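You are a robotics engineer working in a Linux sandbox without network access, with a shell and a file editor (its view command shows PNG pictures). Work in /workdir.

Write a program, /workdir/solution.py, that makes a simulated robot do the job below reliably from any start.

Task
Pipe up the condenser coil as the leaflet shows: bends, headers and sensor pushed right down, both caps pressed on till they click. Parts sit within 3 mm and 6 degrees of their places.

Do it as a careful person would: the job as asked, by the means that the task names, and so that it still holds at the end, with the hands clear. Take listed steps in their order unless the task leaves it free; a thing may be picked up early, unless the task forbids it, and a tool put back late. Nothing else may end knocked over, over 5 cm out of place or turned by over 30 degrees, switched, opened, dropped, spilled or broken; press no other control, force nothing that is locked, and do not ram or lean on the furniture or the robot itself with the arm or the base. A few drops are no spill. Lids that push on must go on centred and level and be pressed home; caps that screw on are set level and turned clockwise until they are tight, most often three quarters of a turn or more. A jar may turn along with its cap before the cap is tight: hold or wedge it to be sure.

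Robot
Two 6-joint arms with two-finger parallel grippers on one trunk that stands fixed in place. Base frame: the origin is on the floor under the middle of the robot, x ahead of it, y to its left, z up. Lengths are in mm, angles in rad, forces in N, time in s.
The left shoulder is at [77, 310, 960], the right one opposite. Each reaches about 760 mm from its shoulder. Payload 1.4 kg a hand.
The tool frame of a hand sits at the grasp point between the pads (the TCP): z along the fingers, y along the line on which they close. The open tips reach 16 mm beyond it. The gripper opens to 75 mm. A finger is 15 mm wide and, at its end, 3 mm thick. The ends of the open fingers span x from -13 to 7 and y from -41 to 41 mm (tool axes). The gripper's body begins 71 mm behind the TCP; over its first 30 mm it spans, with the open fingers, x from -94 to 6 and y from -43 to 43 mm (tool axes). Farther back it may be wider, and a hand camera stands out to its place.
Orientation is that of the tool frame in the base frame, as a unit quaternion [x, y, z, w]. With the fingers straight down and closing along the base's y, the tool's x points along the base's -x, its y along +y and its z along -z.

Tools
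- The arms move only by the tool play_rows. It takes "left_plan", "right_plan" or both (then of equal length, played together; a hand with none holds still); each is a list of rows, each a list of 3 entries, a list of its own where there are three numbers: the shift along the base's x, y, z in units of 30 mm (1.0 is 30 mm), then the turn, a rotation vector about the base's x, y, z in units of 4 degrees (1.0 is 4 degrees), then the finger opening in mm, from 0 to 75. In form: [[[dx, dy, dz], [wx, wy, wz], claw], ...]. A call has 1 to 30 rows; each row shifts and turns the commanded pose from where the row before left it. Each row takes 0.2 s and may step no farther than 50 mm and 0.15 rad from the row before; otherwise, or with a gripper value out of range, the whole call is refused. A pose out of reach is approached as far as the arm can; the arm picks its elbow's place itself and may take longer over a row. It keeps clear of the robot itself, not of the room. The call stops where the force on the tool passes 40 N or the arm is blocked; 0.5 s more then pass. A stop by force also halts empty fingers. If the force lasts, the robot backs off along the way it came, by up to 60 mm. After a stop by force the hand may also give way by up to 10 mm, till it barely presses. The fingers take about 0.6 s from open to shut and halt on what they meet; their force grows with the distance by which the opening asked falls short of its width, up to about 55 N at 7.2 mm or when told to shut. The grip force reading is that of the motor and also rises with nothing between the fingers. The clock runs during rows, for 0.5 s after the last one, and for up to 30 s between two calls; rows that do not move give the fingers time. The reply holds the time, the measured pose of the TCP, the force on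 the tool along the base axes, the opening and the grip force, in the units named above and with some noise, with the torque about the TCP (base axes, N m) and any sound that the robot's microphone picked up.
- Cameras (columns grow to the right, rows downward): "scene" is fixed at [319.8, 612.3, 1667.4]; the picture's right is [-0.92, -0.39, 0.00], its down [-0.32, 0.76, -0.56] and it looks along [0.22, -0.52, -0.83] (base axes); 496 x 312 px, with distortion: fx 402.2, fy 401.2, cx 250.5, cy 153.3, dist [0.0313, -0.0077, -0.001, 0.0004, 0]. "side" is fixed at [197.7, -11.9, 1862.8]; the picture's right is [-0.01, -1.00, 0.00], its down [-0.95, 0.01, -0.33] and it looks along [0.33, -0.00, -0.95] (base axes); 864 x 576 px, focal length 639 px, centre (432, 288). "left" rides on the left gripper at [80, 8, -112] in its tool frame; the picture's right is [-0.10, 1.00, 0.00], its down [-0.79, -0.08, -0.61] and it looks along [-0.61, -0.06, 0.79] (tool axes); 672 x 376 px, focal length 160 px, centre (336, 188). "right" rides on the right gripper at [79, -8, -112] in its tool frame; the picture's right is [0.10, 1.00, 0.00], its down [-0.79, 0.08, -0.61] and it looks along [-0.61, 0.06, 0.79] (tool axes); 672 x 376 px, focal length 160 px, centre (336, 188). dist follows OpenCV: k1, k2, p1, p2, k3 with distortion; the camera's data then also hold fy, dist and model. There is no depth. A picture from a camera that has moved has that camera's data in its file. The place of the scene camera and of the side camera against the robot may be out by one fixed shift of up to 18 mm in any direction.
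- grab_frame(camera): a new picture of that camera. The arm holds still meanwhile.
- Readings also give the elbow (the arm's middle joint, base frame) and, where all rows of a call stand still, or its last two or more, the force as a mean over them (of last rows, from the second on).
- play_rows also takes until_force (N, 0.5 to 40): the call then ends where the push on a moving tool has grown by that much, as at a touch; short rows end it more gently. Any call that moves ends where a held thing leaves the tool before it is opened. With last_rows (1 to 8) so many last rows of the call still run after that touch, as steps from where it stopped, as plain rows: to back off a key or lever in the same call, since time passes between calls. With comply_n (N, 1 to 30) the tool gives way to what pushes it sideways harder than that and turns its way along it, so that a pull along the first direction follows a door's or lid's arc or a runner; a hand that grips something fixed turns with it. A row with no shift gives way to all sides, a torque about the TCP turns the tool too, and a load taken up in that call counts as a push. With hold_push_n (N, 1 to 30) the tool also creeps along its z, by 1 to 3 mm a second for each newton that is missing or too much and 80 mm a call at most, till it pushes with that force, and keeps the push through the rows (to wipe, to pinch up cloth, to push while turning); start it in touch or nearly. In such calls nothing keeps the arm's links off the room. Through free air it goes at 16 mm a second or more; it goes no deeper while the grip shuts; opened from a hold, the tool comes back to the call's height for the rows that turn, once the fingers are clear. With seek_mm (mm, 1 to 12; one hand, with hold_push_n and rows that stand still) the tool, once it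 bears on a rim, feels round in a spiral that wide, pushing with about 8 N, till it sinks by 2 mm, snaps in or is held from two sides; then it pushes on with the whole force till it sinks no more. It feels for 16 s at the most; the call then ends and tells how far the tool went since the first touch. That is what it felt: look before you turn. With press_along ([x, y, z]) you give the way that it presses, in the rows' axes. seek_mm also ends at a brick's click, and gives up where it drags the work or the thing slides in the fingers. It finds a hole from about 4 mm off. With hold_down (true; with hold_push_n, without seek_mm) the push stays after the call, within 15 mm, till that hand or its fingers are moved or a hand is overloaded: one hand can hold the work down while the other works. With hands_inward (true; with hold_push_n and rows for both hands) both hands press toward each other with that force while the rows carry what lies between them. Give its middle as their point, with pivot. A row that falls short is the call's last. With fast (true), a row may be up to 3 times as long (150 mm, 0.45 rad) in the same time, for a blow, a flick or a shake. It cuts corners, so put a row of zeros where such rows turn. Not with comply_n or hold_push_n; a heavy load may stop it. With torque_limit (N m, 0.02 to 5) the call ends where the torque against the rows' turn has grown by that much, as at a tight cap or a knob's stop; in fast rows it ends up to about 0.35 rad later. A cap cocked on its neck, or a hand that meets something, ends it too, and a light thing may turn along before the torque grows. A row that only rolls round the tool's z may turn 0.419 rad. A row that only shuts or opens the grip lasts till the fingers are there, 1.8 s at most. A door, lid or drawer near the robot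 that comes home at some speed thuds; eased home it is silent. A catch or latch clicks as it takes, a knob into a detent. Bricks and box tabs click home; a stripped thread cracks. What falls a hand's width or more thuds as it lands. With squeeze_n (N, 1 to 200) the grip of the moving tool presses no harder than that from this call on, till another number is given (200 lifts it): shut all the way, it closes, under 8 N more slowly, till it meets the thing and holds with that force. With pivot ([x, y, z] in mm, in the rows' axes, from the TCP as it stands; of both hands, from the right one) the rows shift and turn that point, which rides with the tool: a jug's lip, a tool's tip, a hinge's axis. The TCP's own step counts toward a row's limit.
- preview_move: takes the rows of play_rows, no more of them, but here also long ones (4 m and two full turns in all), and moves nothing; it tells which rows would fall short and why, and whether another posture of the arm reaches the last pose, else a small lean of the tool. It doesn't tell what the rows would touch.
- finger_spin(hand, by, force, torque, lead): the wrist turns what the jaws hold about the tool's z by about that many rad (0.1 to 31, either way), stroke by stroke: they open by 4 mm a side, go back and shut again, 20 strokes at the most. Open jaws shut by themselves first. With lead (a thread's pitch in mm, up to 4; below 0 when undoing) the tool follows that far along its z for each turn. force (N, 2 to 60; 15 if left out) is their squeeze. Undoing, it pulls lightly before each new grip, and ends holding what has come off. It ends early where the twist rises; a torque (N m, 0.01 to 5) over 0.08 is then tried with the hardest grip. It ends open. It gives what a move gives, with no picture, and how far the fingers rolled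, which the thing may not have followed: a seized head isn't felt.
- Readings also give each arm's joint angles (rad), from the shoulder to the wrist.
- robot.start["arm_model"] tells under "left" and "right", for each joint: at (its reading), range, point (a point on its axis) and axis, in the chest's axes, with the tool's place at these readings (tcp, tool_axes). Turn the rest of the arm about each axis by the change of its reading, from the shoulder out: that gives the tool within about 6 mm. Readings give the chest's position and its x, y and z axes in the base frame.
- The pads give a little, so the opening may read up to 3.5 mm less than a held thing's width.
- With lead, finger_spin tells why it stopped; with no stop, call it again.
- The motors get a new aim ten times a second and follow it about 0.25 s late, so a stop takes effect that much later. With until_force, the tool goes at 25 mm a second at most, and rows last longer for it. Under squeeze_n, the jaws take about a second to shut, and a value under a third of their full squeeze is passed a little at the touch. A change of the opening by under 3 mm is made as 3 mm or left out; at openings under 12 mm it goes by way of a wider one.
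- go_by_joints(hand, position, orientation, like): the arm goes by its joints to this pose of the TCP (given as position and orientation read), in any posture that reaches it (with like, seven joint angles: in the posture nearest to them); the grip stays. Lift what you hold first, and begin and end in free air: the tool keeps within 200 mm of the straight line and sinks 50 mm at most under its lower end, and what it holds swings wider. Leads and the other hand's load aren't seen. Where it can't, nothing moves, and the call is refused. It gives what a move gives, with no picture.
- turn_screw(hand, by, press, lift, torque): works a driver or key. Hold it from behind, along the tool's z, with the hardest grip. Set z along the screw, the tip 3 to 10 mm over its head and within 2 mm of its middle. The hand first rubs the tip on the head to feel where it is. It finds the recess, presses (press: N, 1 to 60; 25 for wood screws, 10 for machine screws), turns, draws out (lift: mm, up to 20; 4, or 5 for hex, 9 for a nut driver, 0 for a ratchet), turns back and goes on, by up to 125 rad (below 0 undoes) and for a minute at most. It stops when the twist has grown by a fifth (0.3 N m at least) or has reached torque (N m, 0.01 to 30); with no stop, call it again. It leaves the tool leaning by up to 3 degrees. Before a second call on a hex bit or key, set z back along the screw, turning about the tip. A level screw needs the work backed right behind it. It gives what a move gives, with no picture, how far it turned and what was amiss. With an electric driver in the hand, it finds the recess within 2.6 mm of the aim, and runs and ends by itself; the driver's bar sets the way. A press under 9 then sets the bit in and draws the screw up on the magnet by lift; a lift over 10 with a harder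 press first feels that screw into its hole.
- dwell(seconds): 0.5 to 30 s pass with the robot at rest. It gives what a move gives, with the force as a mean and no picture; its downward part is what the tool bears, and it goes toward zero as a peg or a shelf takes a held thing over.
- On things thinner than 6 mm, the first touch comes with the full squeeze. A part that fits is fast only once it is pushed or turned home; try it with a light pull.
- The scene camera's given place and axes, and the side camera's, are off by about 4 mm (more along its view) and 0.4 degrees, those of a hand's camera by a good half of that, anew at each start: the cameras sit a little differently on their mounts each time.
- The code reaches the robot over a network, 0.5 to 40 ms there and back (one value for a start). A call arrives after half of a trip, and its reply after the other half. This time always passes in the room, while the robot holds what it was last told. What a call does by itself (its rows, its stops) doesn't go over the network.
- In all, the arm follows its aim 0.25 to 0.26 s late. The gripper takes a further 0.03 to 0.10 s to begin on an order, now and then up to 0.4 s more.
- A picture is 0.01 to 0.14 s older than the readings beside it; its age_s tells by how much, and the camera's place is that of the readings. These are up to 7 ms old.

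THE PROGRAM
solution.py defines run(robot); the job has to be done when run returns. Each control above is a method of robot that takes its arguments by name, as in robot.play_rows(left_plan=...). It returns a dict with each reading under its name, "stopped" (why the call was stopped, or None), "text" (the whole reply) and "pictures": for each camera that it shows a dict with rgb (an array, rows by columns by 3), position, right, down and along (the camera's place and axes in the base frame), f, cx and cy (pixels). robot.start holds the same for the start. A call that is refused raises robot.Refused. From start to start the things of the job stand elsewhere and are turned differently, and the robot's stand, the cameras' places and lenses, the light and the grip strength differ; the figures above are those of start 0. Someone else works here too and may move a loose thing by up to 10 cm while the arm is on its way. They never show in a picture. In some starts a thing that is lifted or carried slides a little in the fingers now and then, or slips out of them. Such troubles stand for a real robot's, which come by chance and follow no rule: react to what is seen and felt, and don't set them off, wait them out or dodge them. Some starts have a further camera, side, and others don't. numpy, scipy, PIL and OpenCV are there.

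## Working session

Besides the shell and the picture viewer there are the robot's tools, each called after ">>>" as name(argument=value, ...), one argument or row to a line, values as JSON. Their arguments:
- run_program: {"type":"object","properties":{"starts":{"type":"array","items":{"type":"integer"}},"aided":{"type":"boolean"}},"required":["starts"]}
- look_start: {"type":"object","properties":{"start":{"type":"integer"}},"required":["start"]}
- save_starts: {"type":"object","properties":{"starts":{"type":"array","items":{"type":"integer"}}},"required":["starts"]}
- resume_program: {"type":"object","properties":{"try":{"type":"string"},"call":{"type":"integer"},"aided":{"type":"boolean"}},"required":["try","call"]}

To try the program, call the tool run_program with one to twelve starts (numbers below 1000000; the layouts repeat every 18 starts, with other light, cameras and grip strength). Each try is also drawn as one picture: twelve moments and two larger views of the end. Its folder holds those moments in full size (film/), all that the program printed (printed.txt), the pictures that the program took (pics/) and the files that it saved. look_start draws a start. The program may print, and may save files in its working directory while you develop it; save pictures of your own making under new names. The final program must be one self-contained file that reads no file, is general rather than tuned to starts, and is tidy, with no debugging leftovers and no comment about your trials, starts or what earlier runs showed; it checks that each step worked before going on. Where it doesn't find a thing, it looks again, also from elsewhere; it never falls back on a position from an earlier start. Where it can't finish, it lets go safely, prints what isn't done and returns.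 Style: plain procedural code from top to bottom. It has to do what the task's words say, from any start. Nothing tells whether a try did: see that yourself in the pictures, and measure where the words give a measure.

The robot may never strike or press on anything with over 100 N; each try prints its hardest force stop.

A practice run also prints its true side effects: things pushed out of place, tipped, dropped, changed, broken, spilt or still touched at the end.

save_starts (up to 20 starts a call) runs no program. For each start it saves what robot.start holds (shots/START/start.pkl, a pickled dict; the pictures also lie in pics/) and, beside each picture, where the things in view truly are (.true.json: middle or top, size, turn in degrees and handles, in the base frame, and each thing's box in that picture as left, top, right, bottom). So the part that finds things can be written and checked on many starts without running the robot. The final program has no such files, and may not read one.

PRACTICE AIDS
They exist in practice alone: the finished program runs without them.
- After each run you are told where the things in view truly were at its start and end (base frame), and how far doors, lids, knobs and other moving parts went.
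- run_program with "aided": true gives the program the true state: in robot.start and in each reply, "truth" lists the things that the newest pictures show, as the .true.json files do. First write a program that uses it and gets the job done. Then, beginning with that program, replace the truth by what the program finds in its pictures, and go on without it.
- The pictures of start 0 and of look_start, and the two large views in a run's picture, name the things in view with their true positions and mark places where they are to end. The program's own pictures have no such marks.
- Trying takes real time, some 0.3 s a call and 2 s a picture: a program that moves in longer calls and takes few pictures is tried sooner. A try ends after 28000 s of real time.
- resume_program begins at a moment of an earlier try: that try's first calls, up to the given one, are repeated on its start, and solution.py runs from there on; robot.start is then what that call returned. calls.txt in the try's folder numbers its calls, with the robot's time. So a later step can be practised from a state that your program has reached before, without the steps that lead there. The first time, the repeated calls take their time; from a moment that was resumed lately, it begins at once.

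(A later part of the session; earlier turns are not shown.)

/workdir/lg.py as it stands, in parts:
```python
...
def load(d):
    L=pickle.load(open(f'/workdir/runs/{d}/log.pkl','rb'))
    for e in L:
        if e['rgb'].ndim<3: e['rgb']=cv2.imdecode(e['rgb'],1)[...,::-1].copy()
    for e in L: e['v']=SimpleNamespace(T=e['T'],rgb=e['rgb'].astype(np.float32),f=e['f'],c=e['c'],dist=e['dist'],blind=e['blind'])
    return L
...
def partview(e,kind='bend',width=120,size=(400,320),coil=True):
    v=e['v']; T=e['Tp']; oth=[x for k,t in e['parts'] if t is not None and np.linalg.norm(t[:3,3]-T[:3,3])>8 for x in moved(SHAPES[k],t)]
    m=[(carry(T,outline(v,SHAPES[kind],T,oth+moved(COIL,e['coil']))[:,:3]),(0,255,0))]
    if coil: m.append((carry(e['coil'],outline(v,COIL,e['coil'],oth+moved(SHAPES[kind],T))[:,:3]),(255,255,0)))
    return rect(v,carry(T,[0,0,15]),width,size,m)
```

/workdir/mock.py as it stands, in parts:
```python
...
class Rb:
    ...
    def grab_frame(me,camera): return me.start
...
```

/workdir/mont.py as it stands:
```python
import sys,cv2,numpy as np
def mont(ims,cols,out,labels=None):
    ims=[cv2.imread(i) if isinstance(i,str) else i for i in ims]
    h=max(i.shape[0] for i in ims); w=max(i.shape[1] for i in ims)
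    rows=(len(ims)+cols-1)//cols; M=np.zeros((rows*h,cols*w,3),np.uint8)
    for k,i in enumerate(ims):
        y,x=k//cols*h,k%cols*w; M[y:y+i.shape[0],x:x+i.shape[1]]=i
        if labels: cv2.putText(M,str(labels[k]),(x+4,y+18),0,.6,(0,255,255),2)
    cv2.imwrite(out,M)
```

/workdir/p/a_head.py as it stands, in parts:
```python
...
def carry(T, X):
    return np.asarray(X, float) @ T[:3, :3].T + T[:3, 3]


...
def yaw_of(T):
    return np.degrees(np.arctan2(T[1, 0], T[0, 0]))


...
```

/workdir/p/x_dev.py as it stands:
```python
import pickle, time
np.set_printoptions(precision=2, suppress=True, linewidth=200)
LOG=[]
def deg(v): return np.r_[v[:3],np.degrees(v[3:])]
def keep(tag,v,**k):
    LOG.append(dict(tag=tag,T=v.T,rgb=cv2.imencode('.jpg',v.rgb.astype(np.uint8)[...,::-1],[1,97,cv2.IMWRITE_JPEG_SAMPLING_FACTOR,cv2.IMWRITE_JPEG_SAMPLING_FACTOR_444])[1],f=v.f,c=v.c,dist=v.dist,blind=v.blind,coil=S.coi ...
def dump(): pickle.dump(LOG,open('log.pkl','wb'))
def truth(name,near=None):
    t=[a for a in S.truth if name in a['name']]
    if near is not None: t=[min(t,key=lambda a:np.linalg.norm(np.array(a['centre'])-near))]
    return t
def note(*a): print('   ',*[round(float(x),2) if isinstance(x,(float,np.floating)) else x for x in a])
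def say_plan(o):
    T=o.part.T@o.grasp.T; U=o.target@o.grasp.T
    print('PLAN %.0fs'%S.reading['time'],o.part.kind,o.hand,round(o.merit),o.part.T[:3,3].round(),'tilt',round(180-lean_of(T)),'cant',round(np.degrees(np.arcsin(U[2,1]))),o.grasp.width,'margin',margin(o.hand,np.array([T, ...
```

```bash
cd /workdir; for s in 1 2 9; do echo == $s; grep -E "PLAN|^[a-z]|STOP|lack|survey|seen" runs/022_start$s/printed.txt | cut -c1-150; done
```

```text
== 1
    survey [] inl 0.58 0.72 0 out 0.60 0.72 0 ben 0.70 0.89 0 ben 0.61 0.78 0 ben 0.60 0.85 0 ben 0.58 0.79 0 ben 0.58 0.79 0 ben 0.57 0.78 0 ben 0.57
PLAN 55s bend left 89 [445. 153. 748.] tilt 42 cant 0 50.8 margin [36. 28.]
bend: the part is not where it was 91.7 []
    survey [] inl 0.58 0.71 0 out 0.59 0.71 0 ben 0.70 0.91 0 ben 0.60 0.80 0 ben 0.59 0.78 0 ben 0.58 0.84 0 ben 0.57 0.82 0 ben 0.57 0.78 0 ben 0.57
PLAN 147s bend left 91 [445. 153. 747.] tilt 46 cant 0 50.8 margin [34. 44.]
bend: the part is not where it was 194.1 []
    survey [] inl 0.58 0.71 0 out 0.59 0.72 0 ben 0.68 0.90 0 ben 0.60 0.80 0 ben 0.58 0.80 0 ben 0.58 0.76 0 ben 0.58 0.81 0 ben 0.57 0.78 0 ben 0.57
PLAN 250s bend left 102 [445. 153. 748.] tilt 46 cant 0 50.8 margin [35. 44.]
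bend: the part is not where it was 284.6 []
    survey [] inl 0.57 0.71 0 out 0.59 0.72 0 ben 0.70 0.91 0 ben 0.60 0.80 0 ben 0.58 0.84 0 ben 0.58 0.77 0 ben 0.58 0.79 0 ben 0.58 0.83 0 ben 0.57
PLAN 340s bend left 102 [443.  69. 747.] tilt 50 cant 0 50.8 margin [40. 60.]
bend: the part is not where it was 372.6 []
    survey [] inl 0.58 0.70 0 out 0.60 0.71 0 ben 0.70 0.90 0 ben 0.59 0.82 0 ben 0.58 0.80 0 ben 0.58 0.79 0 ben 0.58 0.79 0 ben 0.58 0.82 0 ben 0.58
PLAN 428s bend right 92 [ 406. -256.  742.] tilt 42 cant 0 50.8 margin [58. 30.]
    seen bend True 0.85 149 [-0.55 -0.36  2.38] [0.19 0.57]
PLAN 518s bend left 74 [ 439. -100.  747.] tilt 38 cant 0 50.8 margin [50. 32.]
    seen bend True 0.82 91 [ 0.06 -0.22  2.43] [-0.43  0.49]
PLAN 593s bend right 90 [442.  26. 748.] tilt 34 cant 0 50.8 margin [60. 33.]
    seen bend True 0.87 85 [0.42 0.33 2.03] [ 1.15 -0.61]
PLAN 672s bend left 90 [445. 153. 747.] tilt 34 cant 0 50.8 margin [40. 53.]
    seen bend True 0.95 69 [0.3  0.34 2.39] [ 0.32 -1.35]
PLAN 739s bend right 75 [441. -15. 747.] tilt 34 cant 0 50.8 margin [59. 52.]
    seen bend True 0.88 67 [0.13 0.18 2.37] [0.62 0.36]
PLAN 812s bend left 89 [440. -58. 747.] tilt 30 cant 0 12.7 margin [55. 39.]
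    seen bend True 0.93 90 [ 0.14 -0.02  0.79] [-0.96 -0.11]
PLAN 886s bend left 87 [ 438. -142.  747.] tilt 50 cant 0 50.8 margin [50. 31.]
    seen bend True 0.8 56 [-0.06  0.02  2.27] [-0.01 -0.07]
PLAN 950s bend right 89 [444. 111. 747.] tilt 38 cant 0 50.8 margin [52. 27.]
    seen bend True 0.92 49 [-0.04  0.19  2.26] [0.35 0.63]
PLAN 1048s bend right 89 [443.  69. 747.] tilt 33 cant 0 12.7 margin [56. 31.]
    seen bend True 0.97 164 [-0.15  0.69  1.12] [ 1.69 -0.04]
PLAN 1137s inlet header left 87 [610. 277. 747.] tilt 48 cant 0 15.8 margin [68. 29.]
    seen inlet header True 0.74 478 [ 2.11 -1.19  1.74] [-1.51  0.91]
PLAN 1258s outlet header right 97 [ 627. -254.  747.] tilt 36 cant 0 12.7 margin [33. 29.]
    seen outlet header True 0.76 291 [0.93 0.91 2.38] [-1.34 -1.42]
PLAN 1329s red cap left 109 [707. 408. 742.] tilt 50 cant 0 22 margin [22. 30.]
    seen red cap True 1.0 84 [0.44 0.21 1.31] [-0.19 -0.05]
PLAN 1446s blue cap right 112 [ 560. -410.  741.] tilt 36 cant 0 18 margin [29. 29.]
    seen blue cap True 0.98 65 [-0.47 -0.5   1.71] [-0.68 -1.34]
PLAN 1533s sensor right 112 [ 498. -316.  742.] tilt 37 cant 0 16 margin [64. 38.]
    seen sensor True 0.73 82 [1.06 0.43 1.36] [2.18 2.26]
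== 2
    survey [] inl 0.59 0.73 0 out 0.59 0.75 0 ben 0.65 0.79 0 ben 0.62 0.83 0 ben 0.61 0.84 0 ben 0.61 0.83 0 ben 0.61 0.80 0 ben 0.61 0.85 0 ben 0.60
PLAN 55s bend left 71 [473. 171. 747.] tilt 54 cant 0 50.8 margin [34. 30.]
bend: the part is not where it was 91.3 []
    survey [] inl 0.59 0.76 0 out 0.60 0.74 0 ben 0.65 0.77 0 ben 0.63 0.82 0 ben 0.62 0.80 0 ben 0.62 0.83 0 ben 0.62 0.83 0 ben 0.62 0.87 0 ben 0.61
PLAN 147s bend left 71 [473. 171. 747.] tilt 56 cant 0 50.8 margin [32. 37.]
    seen bend True 0.82 141 [ 0.64 -0.12  2.2 ] [2.13 1.29]
PLAN 270s bend right 71 [ 488. -123.  747.] tilt 54 cant 0 50.8 margin [34. 30.]
bend: the part is not where it was 292.2 []
    survey [] inl 0.60 0.75 0 out 0.59 0.74 0 ben 0.63 0.84 0 ben 0.62 0.83 0 ben 0.62 0.85 0 ben 0.61 0.86 0 ben 0.61 0.79 0 ben 0.61 0.81 0 ben 0.60
PLAN 352s bend right 77 [ 488. -122.  747.] tilt 56 cant 0 50.8 margin [32. 38.]
bend: the part is not where it was 384.3 []
    survey [] inl 0.60 0.77 0 out 0.59 0.75 0 ben 0.63 0.84 0 ben 0.62 0.85 0 ben 0.62 0.82 0 ben 0.62 0.82 0 ben 0.62 0.81 0 ben 0.61 0.85 0 ben 0.61
PLAN 445s bend right 76 [ 488. -122.  747.] tilt 52 cant 0 50.8 margin [36. 23.]
bend: the part is not where it was 482.3 []
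    survey [] inl 0.60 0.75 0 out 0.59 0.75 0 ben 0.62 0.86 0 ben 0.62 0.83 0 ben 0.62 0.84 0 ben 0.61 0.81 0 ben 0.61 0.85 0 ben 0.61 0.85 0 ben 0.60
PLAN 542s bend right 80 [ 488. -122.  748.] tilt 58 cant 0 50.8 margin [30. 45.]
bend: the part is not where it was 573.3 []
    survey [] inl 0.59 0.76 0 out 0.59 0.75 0 ben 0.63 0.84 0 ben 0.62 0.84 0 ben 0.62 0.82 0 ben 0.62 0.84 0 ben 0.61 0.81 0 ben 0.61 0.83 0 ben 0.61
PLAN 633s bend left 87 [477.  87. 748.] tilt 48 cant 0 50.8 margin [42. 28.]
bend: the part is not where it was 666.4 []
    survey [] inl 0.60 0.76 0 out 0.59 0.75 0 ben 0.63 0.83 0 ben 0.62 0.84 0 ben 0.62 0.86 0 ben 0.62 0.80 0 ben 0.61 0.84 0 ben 0.61 0.85 0 ben 0.61
PLAN 722s bend left 92 [478.  87. 748.] tilt 52 cant 0 50.8 margin [38. 43.]
bend: the part is not where it was 754.4 []
    survey [] inl 0.60 0.76 0 out 0.59 0.74 0 ben 0.63 0.84 0 ben 0.62 0.84 0 ben 0.62 0.87 0 ben 0.62 0.84 0 ben 0.62 0.84 0 ben 0.61 0.79 0 ben 0.61
PLAN 809s bend left 88 [478.  87. 748.] tilt 54 cant 0 50.8 margin [36. 51.]
bend: the part is not where it was 846.5 []
    survey [] inl 0.59 0.75 0 out 0.59 0.75 0 ben 0.63 0.84 0 ben 0.62 0.83 0 ben 0.61 0.84 0 ben 0.61 0.79 0 ben 0.61 0.82 0 ben 0.61 0.80 0 ben 0.60
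PLAN 902s bend left 91 [477.  87. 748.] tilt 56 cant 0 50.8 margin [34. 58.]
bend: the part is not where it was 941.0 []
    survey [] inl 0.59 0.75 0 out 0.59 0.75 0 ben 0.63 0.84 0 ben 0.62 0.84 0 ben 0.62 0.87 0 ben 0.62 0.87 0 ben 0.61 0.80 0 ben 0.61 0.82 0 ben 0.61
PLAN 996s bend right 88 [ 488. -122.  748.] tilt 44 cant 0 50.8 margin [40. 29.]
    seen bend True 0.76 100 [0.36 0.07 1.85] [1.31 0.42]
PLAN 1081s bend left 74 [478.  87. 747.] tilt 40 cant 0 50.8 margin [50. 33.]
bend: the part is not where it was 1106.2 []
    survey [] inl 0.59 0.77 0 out 0.59 0.75 0 ben 0.63 0.83 0 ben 0.62 0.84 0 ben 0.62 0.85 0 ben 0.61 0.79 0 ben 0.61 0.80 0 ben 0.59 0.83 0 ben 0.59
PLAN 1161s bend left 79 [476. 129. 747.] tilt 42 cant 0 50.8 margin [47. 41.]
bend: the part is not where it was 1197.3 []
    survey [] inl 0.59 0.78 0 out 0.59 0.75 0 ben 0.63 0.82 0 ben 0.63 0.84 0 ben 0.62 0.77 0 ben 0.61 0.86 0 ben 0.60 0.82 0 ben 0.60 0.80 0 ben 0.59
PLAN 1253s bend left 75 [478.  87. 747.] tilt 44 cant 0 50.8 margin [46. 49.]
bend: the part is not where it was 1287.7 []
    survey [] inl 0.59 0.76 0 out 0.59 0.75 0 ben 0.63 0.84 0 ben 0.63 0.84 0 ben 0.63 0.81 0 ben 0.61 0.84 0 ben 0.60 0.80 0 ben 0.59 0.84 0 ben 0.59
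PLAN 1343s bend left 92 [478.  87. 747.] tilt 56 cant 0 50.8 margin [34. 67.]
bend: the part is not where it was 1382.5 []
    survey [] inl 0.59 0.76 0 out 0.59 0.75 0 ben 0.63 0.83 0 ben 0.63 0.83 0 ben 0.62 0.78 0 ben 0.61 0.86 0 ben 0.61 0.80 0 ben 0.60 0.82 0 ben 0.59
PLAN 1438s bend right 74 [478.  87. 747.] tilt 38 cant 0 50.8 margin [47. 26.]
    seen bend True 0.94 75 [ 0.24 -0.72  2.18] [0.79 1.46]
PLAN 1524s bend left 84 [476. 129. 747.] tilt 39 cant 0 12.7 margin [70. 29.]
    seen bend True 0.98 131 [ 0.26 -0.06  0.97] [-0.11  0.06]
PLAN 1587s bend right 81 [ 493. -206.  747.] tilt 57 cant 0 12.7 margin [40. 28.]
    seen bend True 0.98 183 [0.1  0.16 1.99] [-0.06 -0.01]
PLAN 1652s bend left 82 [482.   3. 747.] tilt 51 cant 0 12.7 margin [54. 26.]
    seen bend True 0.97 164 [0.28 0.09 1.59] [-0.02 -0.24]
PLAN 1728s bend right 83 [487. -80. 748.] tilt 45 cant 0 12.7 margin [67. 32.]
    seen bend True 0.88 161 [ 0.39 -0.38  1.22] [-0.18  0.76]
PLAN 1834s inlet header left 85 [672. 281. 747.] tilt 60 cant 0 15.8 margin [36. 27.]
    seen inlet header True 0.76 524 [ 2.15 -0.42  1.89] [-2.04  0.56]
PLAN 1914s outlet header right 91 [ 689. -258.  747.] tilt 64 cant 0 12.7 margin [44. 55.]
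    seen outlet header True 0.69 313 [1.68 0.91 1.45] [-0.91 -0.59]
PLAN 1995s red cap left 80 [711. 344. 742.] tilt 54 cant 0 22 margin [51. 15.]
red cap: the part is not where it was 2020.4 []
    survey [] ben 0.61 0.85 0 ben 0.59 0.83 0 ben 0.55 0.80 0 red 0.83 0.93 0 blu 0.87 0.94 0 sen 0.86 0.88 0
PLAN 2075s red cap left 102 [711. 343. 742.] tilt 54 cant 0 22 margin [49. 14.]
    seen red cap True 1.0 90 [ 0.22 -0.06  1.33] [1.21 0.22]
PLAN 2156s blue cap right 109 [ 673. -417.  742.] tilt 48 cant 0 18 margin [41. 33.]
    seen blue cap True 0.89 62 [-0.34 -0.38  1.23] [-0.26 -0.93]
PLAN 2249s sensor right 109 [ 547. -255.  743.] tilt 52 cant 0 16 margin [55. 43.]
    seen sensor True 0.89 101 [0.92 0.55 1.5 ] [4.25 4.38]
sensor: the part does not sit right 2328.6 []
    survey [('sensor', 1)] ben 0.60 0.84 0 ben 0.59 0.84 0 ben 0.57 0.85 0
    NO PLAN sensor 0
== 9
    survey [] inl 0.61 0.72 0 out 0.56 0.73 0 ben 0.66 0.77 0 ben 0.59 0.78 0 ben 0.59 0.77 0 ben 0.59 0.75 0 ben 0.58 0.78 0 ben 0.58 0.78 0 ben 0.57
PLAN 56s bend left 74 [486. 232. 747.] tilt 42 cant 0 50.8 margin [21. 29.]
    seen bend True 0.88 153 [ 0.58 -0.13  1.66] [1.77 0.44]
PLAN 144s bend left 86 [484. 190. 747.] tilt 56 cant 0 50.8 margin [20. 29.]
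bend: the part does not go in 298.1 []
    survey [] inl 0.61 0.64 0 out 0.56 0.73 0 ben 0.66 0.51 0 ben 0.59 0.73 0 ben 0.59 0.76 0 ben 0.58 0.75 0 ben 0.57 0.76 0 ben 0.57 0.72 0 ben 0.57
PLAN 393s bend left 85 [482. 183. 746.] tilt 53 cant 0 50.8 margin [17. 21.]
bend: the part does not go in 543.0 []
    survey [] inl 0.61 0.68 0 out 0.56 0.72 0 ben 0.66 0.58 0 ben 0.60 0.76 0 ben 0.60 0.78 0 ben 0.57 0.77 0 ben 0.57 0.76 0 ben 0.57 0.77 0 ben 0.57
PLAN 640s bend left 82 [481. 106. 748.] tilt 52 cant 0 50.8 margin [37. 13.]
bend: the part is not where it was 676.0 []
    survey [] inl 0.61 0.66 0 out 0.56 0.73 0 ben 0.65 0.55 0 ben 0.60 0.76 0 ben 0.59 0.77 0 ben 0.58 0.77 0 ben 0.58 0.78 0 ben 0.57 0.75 0 ben 0.57
PLAN 733s bend left 73 [481. 106. 748.] tilt 52 cant 0 50.8 margin [37. 13.]
bend: the part is not where it was 770.6 []
    survey [] inl 0.62 0.65 0 out 0.56 0.71 0 ben 0.65 0.46 0 ben 0.60 0.77 0 ben 0.59 0.74 0 ben 0.58 0.75 0 ben 0.57 0.76 0 ben 0.57 0.73 0 ben 0.57
PLAN 828s bend left 90 [479. 310. 741.] tilt 36 cant 0 50.8 margin [29. 27.]
    seen bend True 0.86 103 [ 0.01 -0.76  1.86] [1.61 0.55]
PLAN 907s bend left 72 [483. 148. 747.] tilt 52 cant 0 50.8 margin [33. 31.]
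bend: the part is not where it was 925.9 []
    survey [] inl 0.61 0.66 0 out 0.56 0.73 0 ben 0.60 0.76 0 ben 0.59 0.76 0 ben 0.58 0.77 0 ben 0.57 0.78 0 ben 0.57 0.77 0 ben 0.57 0.70 0 ben 0.57
PLAN 984s bend left 77 [481. 106. 748.] tilt 52 cant 0 50.8 margin [37. 31.]
bend: the part is not where it was 1022.1 []
    survey [] inl 0.61 0.62 0 out 0.56 0.71 0 ben 0.59 0.73 0 ben 0.59 0.78 0 ben 0.58 0.70 0 ben 0.58 0.75 0 ben 0.57 0.76 0 ben 0.57 0.75 0 ben 0.56
PLAN 1080s bend right 75 [477. -20. 747.] tilt 56 cant 0 50.8 margin [38. 19.]
bend: the part is not where it was 1119.2 []
    survey [] inl 0.62 0.72 0 out 0.56 0.72 0 ben 0.60 0.72 0 ben 0.59 0.77 0 ben 0.58 0.80 0 ben 0.57 0.78 0 ben 0.56 0.75 0 ben 0.56 0.77 0 ben 0.56
PLAN 1180s bend right 70 [ 473. -104.  747.] tilt 58 cant 0 50.8 margin [32. 26.]
    seen bend True 0.78 124 [ 0.32 -0.24  2.42] [1.77 0.09]
PLAN 1275s bend left 75 [477. -20. 747.] tilt 34 cant 0 50.8 margin [56. 54.]
    seen bend True 0.93 68 [ 0.29 -0.06  1.82] [0.6  0.54]
PLAN 1342s bend left 74 [483. 148. 748.] tilt 42 cant 0 50.8 margin [37. 30.]
bend: the part is not where it was 1359.9 []
    survey [] inl 0.61 0.68 0 out 0.56 0.74 0 ben 0.57 0.75 0 ben 0.57 0.81 0 ben 0.57 0.77 0 ben 0.57 0.77 0 ben 0.56 0.75 0 ben 0.48 0.23 0 red 0.84
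PLAN 1417s bend left 79 [483. 148. 747.] tilt 42 cant 0 50.8 margin [37. 30.]
bend: the part is not where it was 1449.7 []
    survey [] inl 0.62 0.68 0 out 0.56 0.72 0 ben 0.59 0.77 0 ben 0.57 0.78 0 ben 0.57 0.75 0 ben 0.57 0.77 0 ben 0.56 0.79 0 ben 0.47 0.17 0 red 0.83
PLAN 1507s bend right 77 [474. -62. 747.] tilt 58 cant 0 50.8 margin [34. 40.]
    seen bend True 0.92 65 [ 0.36 -0.63  2.23] [0.48 1.15]
PLAN 1621s bend left 100 [490. 213. 741.] tilt 33 cant 0 12.7 margin [82. 32.]
bend: the part is not where it was 1629.5 []
    survey [] inl 0.61 0.67 0 out 0.56 0.71 0 ben 0.58 0.77 0 ben 0.57 0.79 0 ben 0.57 0.75 0 ben 0.56 0.76 0 ben 0.48 0.22 0 red 0.83 0.89 0 blu 0.85
PLAN 1686s bend left 105 [494. 207. 742.] tilt 39 cant 0 12.7 margin [59. 56.]
bend: the part is not where it was 1703.7 []
    survey [] inl 0.61 0.70 0 out 0.56 0.71 0 ben 0.57 0.72 0 ben 0.57 0.76 0 ben 0.57 0.74 0 ben 0.56 0.76 0 ben 0.48 0.21 0 red 0.84 0.92 0 blu 0.84
PLAN 1760s bend left 97 [479.  64. 748.] tilt 33 cant 0 12.7 margin [72. 32.]
    seen bend True 0.94 82 [ 0.24 -0.06  1.05] [-0.32 -1.02]
PLAN 1838s bend left 84 [481. 106. 748.] tilt 60 cant 0 12.7 margin [44. 30.]
    seen bend True 0.96 179 [0.45 0.24 1.5 ] [ 0.95 -0.11]
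PLAN 1894s bend left 84 [477.  23. 747.] tilt 39 cant 0 12.7 margin [66. 30.]
    seen bend True 0.87 166 [0.17 0.59 1.29] [ 0.26 -1.06]
    NO PLAN bend 2
PLAN 1956s inlet header left 87 [629. 411. 746.] tilt 52 cant 0 15.8 margin [45. 36.]
    seen inlet header True 0.72 501 [ 2.41 -0.52  2.34] [-2.36  0.93]
PLAN 2027s outlet header right 92 [ 681. -153.  747.] tilt 60 cant 0 12.7 margin [24. 37.]
    seen outlet header True 0.84 401 [ 0.48 -0.83  2.02] [-1.01 -0.51]
PLAN 2096s red cap left 109 [707. 500. 742.] tilt 50 cant 0 22 margin [29. 30.]
    seen red cap True 0.92 83 [ 0.4  -0.06  1.3 ] [ 0.43 -0.72]
PLAN 2185s blue cap right 100 [ 491. -324.  741.] tilt 52 cant 0 18 margin [38. 16.]
    seen blue cap True 0.81 61 [-0.25 -0.63  1.31] [ 0.8  -1.59]
PLAN 2280s sensor right 109 [ 563. -216.  743.] tilt 52 cant 0 16 margin [65. 27.]
    seen sensor True 0.88 115 [1.18 0.56 1.72] [4.31 2.98]
sensor: the part does not sit right 2349.3 []
    survey [('sensor', 1)] ben 0.59 0.79 0 ben 0.43 0.18 0
    NO PLAN sensor 0
```

```bash
cd /workdir; sed -n 2,26p runs/022_start1/printed.txt | cut -c1-130; cat > t14.py <<'EOF'
from lg import *
d=sys.argv[1]; t0,t1=map(float,sys.argv[2:4]); tags=sys.argv[4].split(',') if len(sys.argv)>4 else ['pre','held','free']
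L=[e for e in load(d) if t0<=e['time']<=t1 and e['tag'] in tags][:15]
mont([partview(e,e['kind'],220 if 'header' in e['kind'] else 120) for e in L],min(len(L),int(sys.argv[5]) if len(sys.argv)>5 else 3),'v/a.png',['%s %.0f'%(e['tag'],e['time']) for e in L])
EOF
python3 t14.py 022_start1 50 380 pre
```

```text
PLAN 55s bend left 89 [445. 153. 748.] tilt 42 cant 0 50.8 margin [36. 28.]
    found 0.84 144 [ 0.31 -0.59 -0.02  0.01 -0.01  1.17]
    settle [-0.9   0.45 -1.24]
    found 0.85 201 [ 0.21 -1.79 -0.87  0.03  0.01  0.05]
    settle [-1.6   0.19 -0.17]
    found 0.75 214 [ 0.23 -1.87 -0.92  0.03 -0.01 -0.08] 0.36 [ 0.16  0.01 -0.22]
bend: the part is not where it was 91.7 []
    survey [] inl 0.58 0.71 0 out 0.59 0.71 0 ben 0.70 0.91 0 ben 0.60 0.80 0 ben 0.59 0.78 0 ben 0.58 0.84 0 ben 0.57 0.82 0 ben 
PLAN 147s bend left 91 [445. 153. 747.] tilt 46 cant 0 50.8 margin [34. 44.]
    found 0.92 130 [ 0.23 -1.37 -0.67  0.01 -0.02  0.91]
    settle [ 0.73  0.69 -0.94]
    found 0.8 151 [ 0.24 -1.73 -1.01  0.02 -0.01  0.2 ]
    settle [1.98 0.18 1.94]
    settle [-1.91 -0.21  0.12]
    settle [-0.41 -1.92  0.04]
    settle [-0.3  -0.12  0.78]
    found 0.69 152 [ 0.25 -1.55 -0.91  0.02 -0.02  0.44] 0.0 [0.15 0.01 0.02]
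bend: the part is not where it was 194.1 []
    survey [] inl 0.58 0.71 0 out 0.59 0.72 0 ben 0.68 0.90 0 ben 0.60 0.80 0 ben 0.58 0.80 0 ben 0.58 0.76 0 ben 0.58 0.81 0 ben 
PLAN 250s bend left 102 [445. 153. 748.] tilt 46 cant 0 50.8 margin [35. 44.]
    found 0.95 139 [ 0.42 -1.07 -0.77  0.01 -0.04 -1.11]
    settle [-1.04 -0.15 -3.57]
    found 0.84 165 [ 0.34 -1.88 -1.23  0.01 -0.03 -1.09]
    settle [-0.22 -0.51  1.12]
    found 0.76 166 [ 0.35 -1.86 -1.2   0.01 -0.03 -1.11] 0.0 [-0.04  0.   -0.  ]
```

View /workdir/v/a.png

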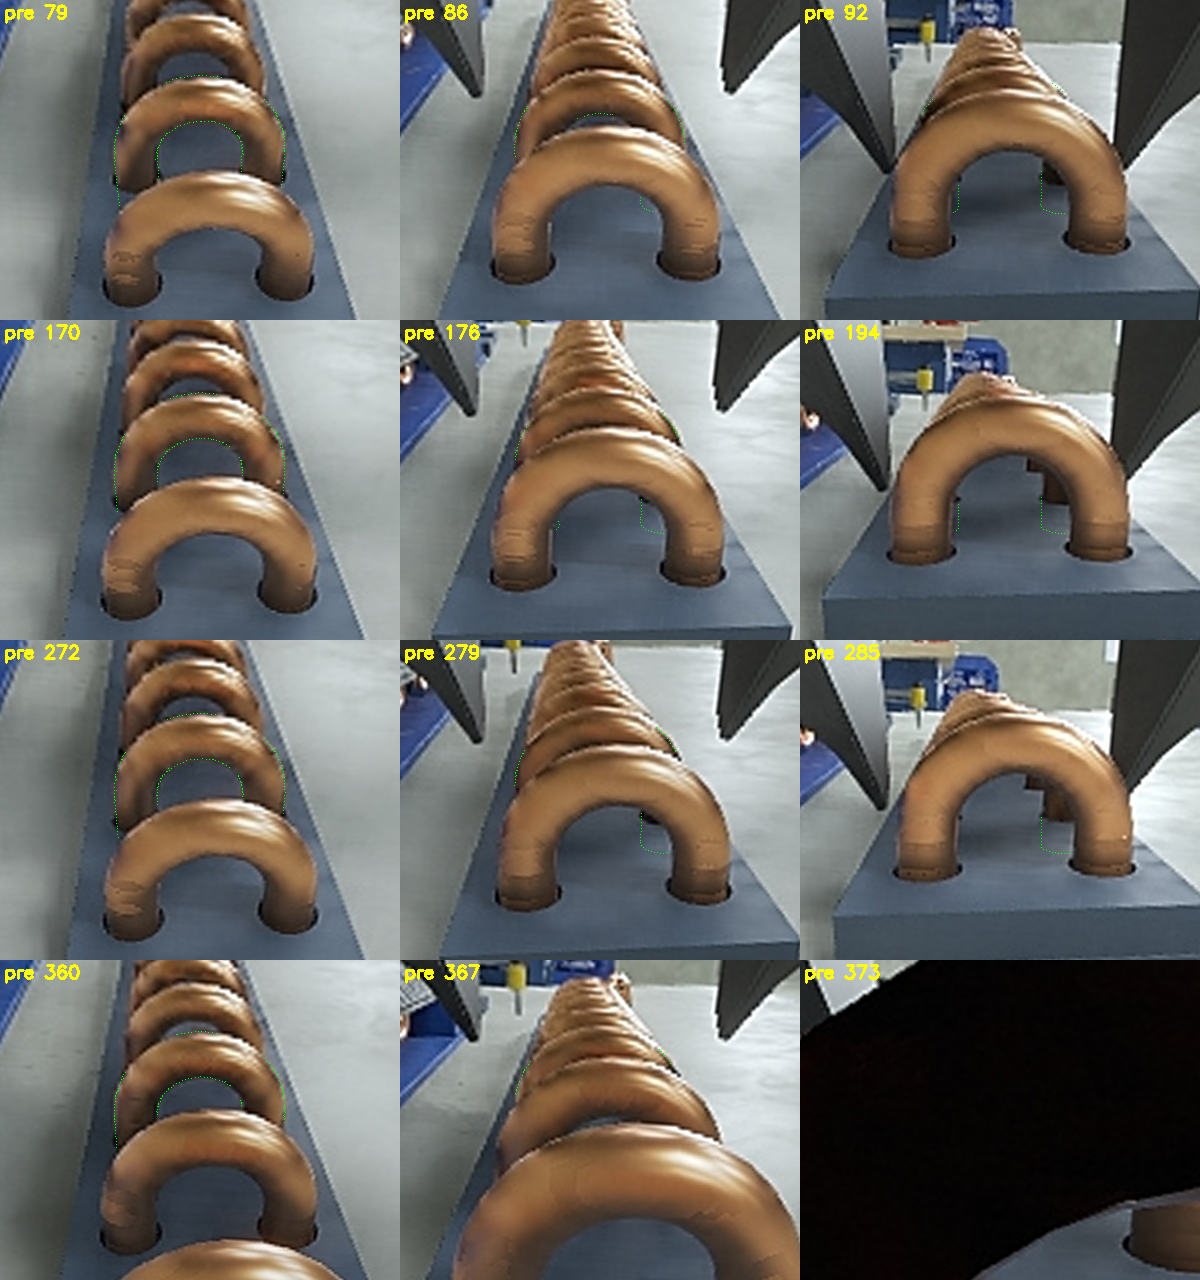

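```bash
cd /workdir; awk '/PLAN 144s/,/PLAN 393s/' runs/022_start9/printed.txt | grep -v settle | cut -c1-130 | head -50; awk '/PLAN 1995s/,/PLAN 2075s/' runs/022_start2/printed.txt| cut -c1-130; awk '/PLAN 1621s/,/PLAN 1760s/' runs/022_start9/printed.txt| cut -c1-130; python3 t14.py 022_start9 140 300 pre,held 4
```

```text
PLAN 144s bend left 86 [484. 190. 747.] tilt 56 cant 0 50.8 margin [20. 29.]
    found 0.53 120 [ 0.92  0.9  -0.77  0.03  0.04 -0.23]
    found 0.45 184 [ 0.79  1.76 -0.6   0.03  0.03 -2.4 ]
    found 0.42 195 [ 0.65  1.18 -0.6   0.03  0.02 -1.86] 0.55 [-0.64 -0.06  0.08]
    grip 49.0 50.8 [ 0.3  -0.81  2.06]
    held True [-0.42 -0.79 -0.65] 0.78 165 [ 0.43  0.07  0.24 -0.67  0.1  -0.07]
    held True [-0.17 -0.17 -0.11] 0.86 183 [-0.08  0.24  0.08 -0.86  0.19 -0.18]
    hover [ 0.03 -0.18 10.42] [-0.97  0.18]
    held True [0.   0.12 0.09] 0.86 159 [ 0.05 -0.25  0.03  0.3  -0.28 -0.04]
    hover [-1.01  1.52 -3.23] [ 0.62 -0.47]
    held True [ 0.33 -0.91 -0.23] 0.85 180 [ 0.06  0.18 -0.08 -0.13  0.47  0.16]
    hover [-1.53 -2.02 -0.65] [-0.02  0.45]
    held True [ 0.   -0.82 -0.08] 0.81 168 [-0.12  0.03  0.03 -0.16  0.2  -0.15]
    hover [-0.27 -0.28  0.28] [-0.12  0.37]
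    sunk [ 1.09 -1.04 12.14] [-0.58  0.21]
    sunk [ 3.07 -0.73 12.47] [-1.07  0.18]
    held True [-0.62  0.88 -0.02] 0.8 170 [ 0.14 -0.21 -0.25 -0.19 -0.24  0.15]
    hover [-0.47  0.85 11.15] [-0.29 -0.24]
    held True [-0.56  0.47  0.13] 0.83 176 [-0.15 -0.38  0.11  0.42  0.41  0.15]
    hover [ 0.63 -0.26  0.78] [0.26 0.46]
    sunk [ 1.76  0.24 12.77] [-0.48  0.06]
    sunk [ 3.82  0.71 13.5 ] [-1.45 -0.03]
    held True [ 0.19 -1.06 -0.35] 0.8 171 [ 0.11 -0.16  0.02 -0.01 -0.35 -0.15]
    hover [-1.28 -1.78  9.96] [-0.09 -0.42]
    held True [-0.59  0.03 -0.11] 0.82 174 [ 0.02 -0.15  0.01  0.26 -0.2   0.15]
    hover [-0.24  1.33 -0.72] [ 0.42 -0.28]
    sunk [ 2.24  0.42 13.06] [-0.62  0.29]
    sunk [ 3.24 -0.03 12.62] [-1.11  0.07]
    held True [-0.08 -0.09  0.12] 0.79 171 [ 0.01 -0.01  0.15 -0.11  0.02  0.  ]
    hover [-0.16  1.33  7.83] [ 0.09 -0.11]
    held True [-0.13  0.16 -0.01] 0.81 172 [ 0.03 -0.17 -0.07  0.49  0.02  0.  ]
    hover [-1.19 -0.9   1.11] [0.52 0.02]
    held True [-0.74  0.32  0.  ] 0.83 177 [ 0.04 -0.07  0.    0.04 -0.32 -0.14]
    hover [-0.63  0.64 -0.03] [ 0.17 -0.34]
    sunk [ 2.92 -0.01 12.86] [-1.16  0.28]
    sunk [ 4.44  0.57 12.88] [-1.4   0.32]
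bend: the part does not go in 298.1 []
    held False [0. 0. 0.] 0.57 98 [-0.07 -0.86 -0.02  1.06  0.24  0.59]
    hover [-1.48 -0.8  10.64] [ 0.77 -1.06]
    held False [0. 0. 0.] 0.57 83 [-0.08 -0.23 -0.01  0.3  -0.29 -0.06]
    hover [-0.8   0.05  0.63] [-0.32 -0.3 ]
    sunk [ 1.78 -3.21  8.5 ] [-0.28  0.7 ]
    sunk [ 2.06 -3.9   8.07] [0.16 1.12]
    survey [] inl 0.61 0.64 0 out 0.56 0.73 0 ben 0.66 0.51 0 ben 0.59 0.73 0 ben 0.59 0.76 0 ben 0.58 0.75 0 ben 0.57 0.76 0 ben 
PLAN 393s bend left 85 [482. 183. 746.] tilt 53 cant 0 50.8 margin [17. 21.]
PLAN 1995s red cap left 80 [711. 344. 742.] tilt 54 cant 0 22 margin [51. 15.]
    found 0.94 100 [ 1.94 -3.49 -0.91 -0.    0.05 -0.56]
    settle [ 3.95 -1.99 17.19]
    settle [0.45 1.15 1.38]
    found 0.67 132 [ 1.72 -3.33 -0.77  0.01  0.09 -0.24]
    settle [ 1.26 -0.17  1.33]
    found 0.55 156 [ 1.59 -3.26 -0.66  0.    0.15 -0.27] 0.38 [0.14 0.91 0.12]
red cap: the part is not where it was 2020.4 []
    survey [] ben 0.61 0.85 0 ben 0.59 0.83 0 ben 0.55 0.80 0 red 0.83 0.93 0 blu 0.87 0.94 0 sen 0.86 0.88 0
PLAN 2075s red cap left 102 [711. 343. 742.] tilt 54 cant 0 22 margin [49. 14.]
PLAN 1621s bend left 100 [490. 213. 741.] tilt 33 cant 0 12.7 margin [82. 32.]
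    found 0.28 74 [13.   -7.44 -2.8   0.   -0.   -0.88]
bend: the part is not where it was 1629.5 []
    survey [] inl 0.61 0.67 0 out 0.56 0.71 0 ben 0.58 0.77 0 ben 0.57 0.79 0 ben 0.57 0.75 0 ben 0.56 0.76 0 ben 0.48 0.22 0 red 
PLAN 1686s bend left 105 [494. 207. 742.] tilt 39 cant 0 12.7 margin [59. 56.]
    found 0.24 65 [ 4.6   1.31 -0.59  0.    0.   -2.83]
bend: the part is not where it was 1703.7 []
    survey [] inl 0.61 0.70 0 out 0.56 0.71 0 ben 0.57 0.72 0 ben 0.57 0.76 0 ben 0.57 0.74 0 ben 0.56 0.76 0 ben 0.48 0.21 0 red 
PLAN 1760s bend left 97 [479.  64. 748.] tilt 33 cant 0 12.7 margin [72. 32.]
```

View /workdir/v/a.png

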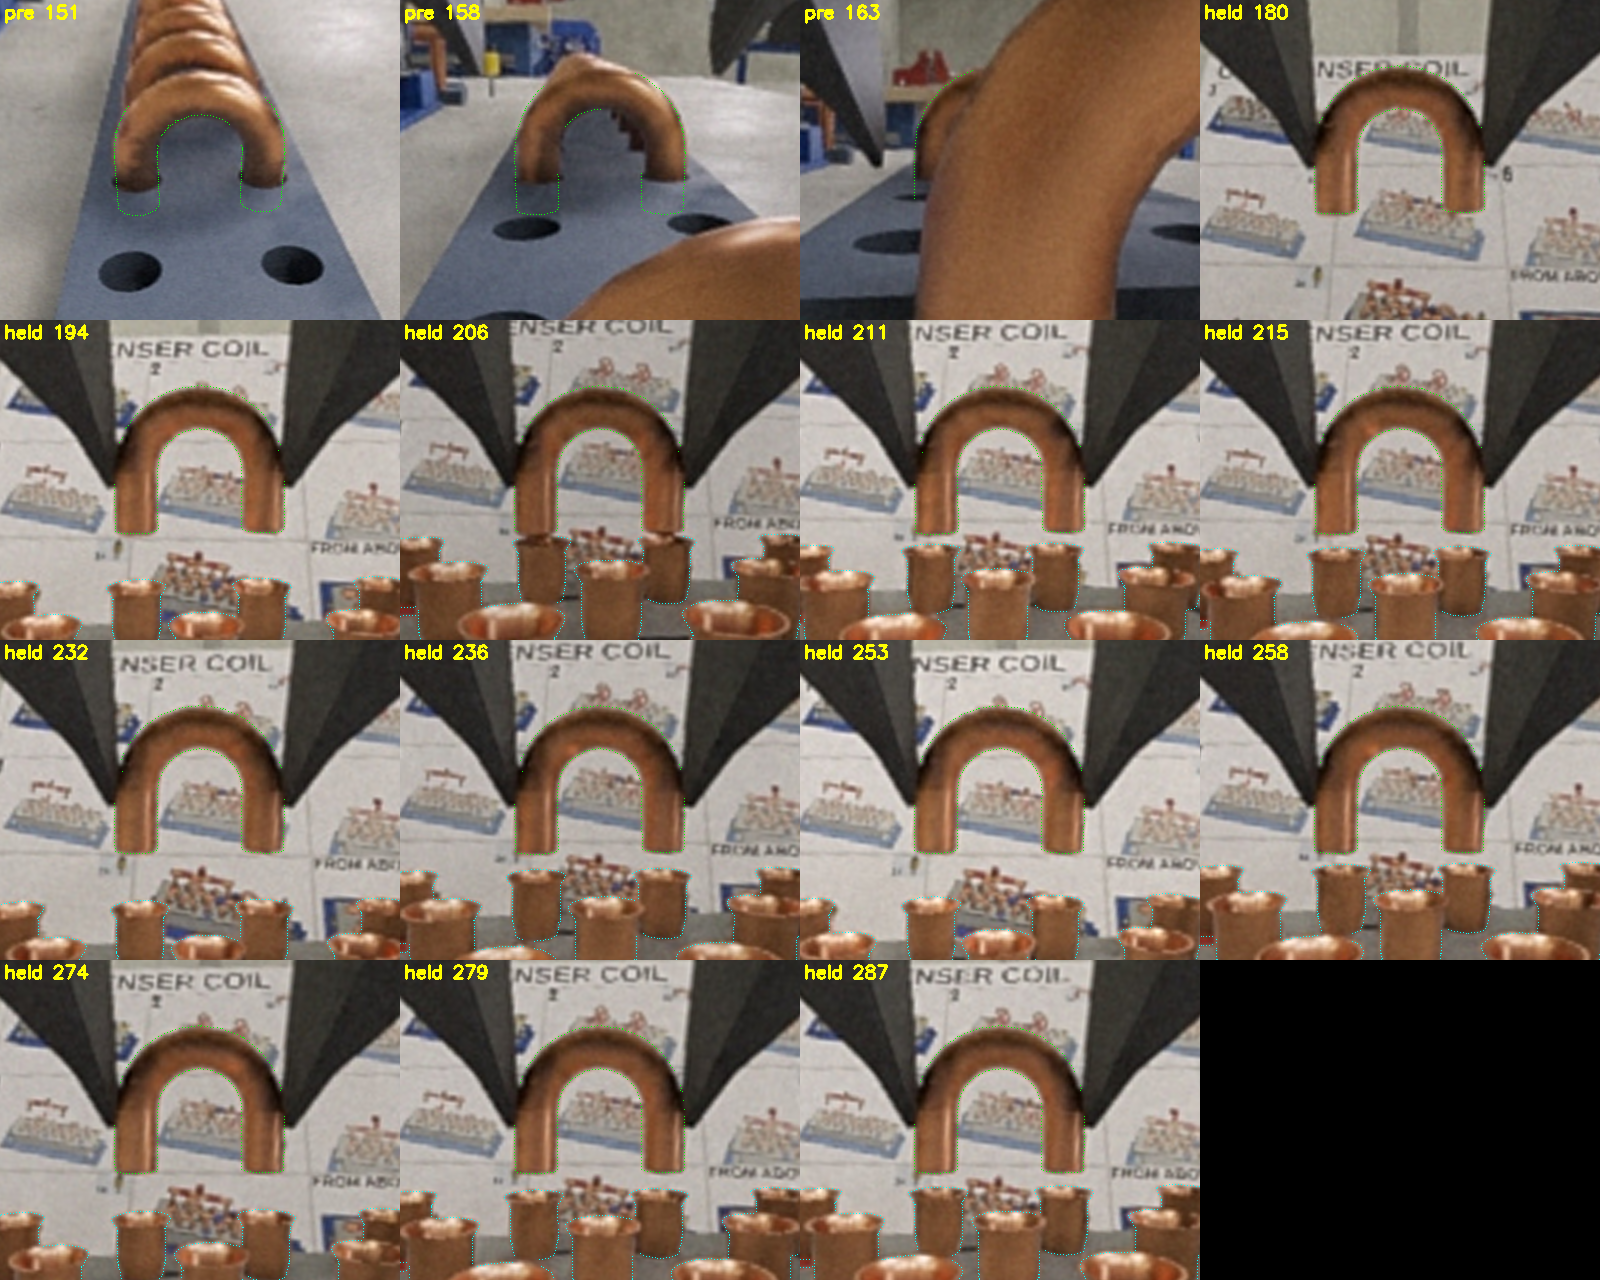

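```bash
cd /workdir; awk '$2>160 && $2<235' runs/022_start9/calls.txt | tr '\n' ';'; cp solution.py /tmp/keep.py; cat > solution.py <<'EOF'
def run(robot):
    for cam in ('scene','side'):
        r=robot.grab_frame(camera=cam)
        for t in r['truth']:
            if t['centre'][2]>800 and 'bend' in t['name']: print(cam,t)
    print(list(r.keys()))
EOF
python3 - <<'EOF'
from lg import *
L=load('022_start9')
for e in L:
    if e['tag'] in('held','free') and e['time']<220: print(e['tag'],e['time'],carry(e['Tp'],[0,0,21.5]),np.degrees(e['Tp'][:2,2]),yaw_of(e['Tp']))
print(e['coil'])
EOF
```

```text
56 163.4 s play_rows;57 163.5 s grab_frame;58 165.3 s play_rows;59 171.3 s play_rows;60 178.8 s play_rows;61 180.2 s play_rows;62 180.2 s grab_frame;63 185.6 s play_rows;64 189.9 s play_rows;65 193.8 s play_rows;66 193.8 s grab_frame;67 198.4 s play_rows;68 202.6 s play_rows;69 206.5 s play_rows;70 206.5 s grab_frame;71 210.7 s play_rows;72 210.7 s grab_frame;73 215.0 s play_rows;74 215.0 s grab_frame;75 220.7 s play_rows;76 225.9 s play_rows;77 231.8 s play_rows;78 231.8 s grab_frame;held 107.8 [688.82 187.6  920.88] [-0.19  0.41] 89.77396972585547
held 113.1 [690.47 183.21 891.59] [ 0.55 -0.45] 90.15502325649237
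held 125.5 [689.6  184.   882.13] [ 0.34 -1.  ] 89.92858485679693
free 144.1 [691.77 184.83 864.14] [1.77 0.44] 90.04969915739625
held 180.2 [690.42  33.41 925.61] [-1.12  0.34] 89.6797609915961
held 193.8 [689.8   32.28 893.91] [-0.97  0.18] 89.78964921722039
held 206.5 [689.35  33.73 880.27] [ 0.62 -0.47] 89.95766281578294
held 210.7 [688.59  30.53 882.84] [-0.02  0.45] 89.90185098317906
held 215.0 [689.82  32.25 883.78] [-0.12  0.37] 89.65222638722273
[[  1.     0.     0.   657.3 ]
 [ -0.     1.    -0.    99.15]
 [ -0.     0.     1.   855.  ]
 [  0.     0.     0.     1.  ]]
```

>>> resume_program(
  try="022_start9",
  call=74,
  aided=true,
)

```text
start 9: the program ran to its end; ended at 215 s after 2 calls; force stops 0; side effects: coil bend2 is still touched; picture: runs/023_start9/film.png
truly, at the start (base frame, mm): copper coil bend middle [477.0, 308.0, 761.0], turned 167.0 degrees; copper coil bend middle [483.0, 233.0, 766.0], turned -2.0 degrees; copper coil bend middle [482.0, 191.0, 766.0], turned -2.0 degrees; copper coil bend middle [480.0, 149.0, 766.0], turned -2.0 degrees; copper coil bend middle [479.0, 107.0, 766.0], turned -2.0 degrees; copper coil bend middle [477.0, 65.0, 766.0], turned -2.0 degrees; copper coil bend middle [476.0, 23.0, 766.0], turned -2.0 degrees; copper coil bend middle [474.0, -19.0, 766.0], turned -2.0 degrees; copper coil bend middle [473.0, -61.0, 766.0], turned -2.0 degrees; copper coil bend middle [471.0, -103.0, 766.0], turned -2.0 degrees; inlet header middle [626.0, 411.0, 793.0], turned 8.0 degrees; outlet header middle [679.0, -152.0, 793.0], turned 1.0 degrees; yellow coil sensor middle [562.0, -215.0, 767.0], turned 166.0 degrees; red header cap middle [704.0, 501.0, 749.0], turned 134.0 degrees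; blue header cap middle [490.0, -324.0, 749.0], turned -6.0 degrees
truly, at the end (base frame, mm): copper coil bend middle [477.0, 308.0, 761.0], turned 167.0 degrees; copper coil bend middle [688.0, 186.0, 862.0], turned 91.0 degrees; copper coil bend middle [687.0, 33.0, 883.0], turned 93.0 degrees; copper coil bend middle [480.0, 149.0, 766.0], turned -2.0 degrees; copper coil bend middle [479.0, 107.0, 766.0], turned -2.0 degrees; copper coil bend middle [477.0, 65.0, 766.0], turned -2.0 degrees; copper coil bend middle [476.0, 23.0, 766.0], turned -2.0 degrees; copper coil bend middle [475.0, -19.0, 766.0], turned -2.0 degrees; copper coil bend middle [473.0, -61.0, 766.0], turned -2.0 degrees; copper coil bend middle [472.0, -103.0, 766.0], turned -2.0 degrees; inlet header middle [626.0, 411.0, 793.0], turned 8.0 degrees; outlet header middle [679.0, -152.0, 793.0], turned 1.0 degrees; yellow coil sensor middle [562.0, -215.0, 767.0], turned 166.0 degrees; red header cap middle [704.0, 501.0, 749.0], turned 134.0 degrees; blue header cap middle [490.0, -324.0, 749.0], turned -6.0 degrees; header holder block middle [679.0, -152.0, 747.0], turned -89.0 degrees
scene {'name': 'copper coil bend', 'centre': [688.0, 186.0, 862.0], 'size': [51.0, 13.0, 43.0], 'yaw': 91.0, 'tilt': 0, 'foot_top_z': [841.0, 884.0]}
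scene {'name': 'copper coil bend', 'centre': [687.0, 33.0, 882.0], 'size': [51.0, 13.0, 43.0], 'yaw': 93.0, 'tilt': 2, 'foot_top_z': [861.0, 904.0]}
side {'name': 'copper coil bend', 'centre': [688.0, 186.0, 862.0], 'size': [51.0, 13.0, 43.0], 'yaw': 91.0, 'tilt': 0, 'foot_top_z': [841.0, 884.0]}
side {'name': 'copper coil bend', 'centre': [687.0, 33.0, 883.0], 'size': [51.0, 13.0, 43.0], 'yaw': 93.0, 'tilt': 2, 'foot_top_z': [861.0, 904.0]}
['stopped', 'text', 'taken', 'truth', 'pictures']
```

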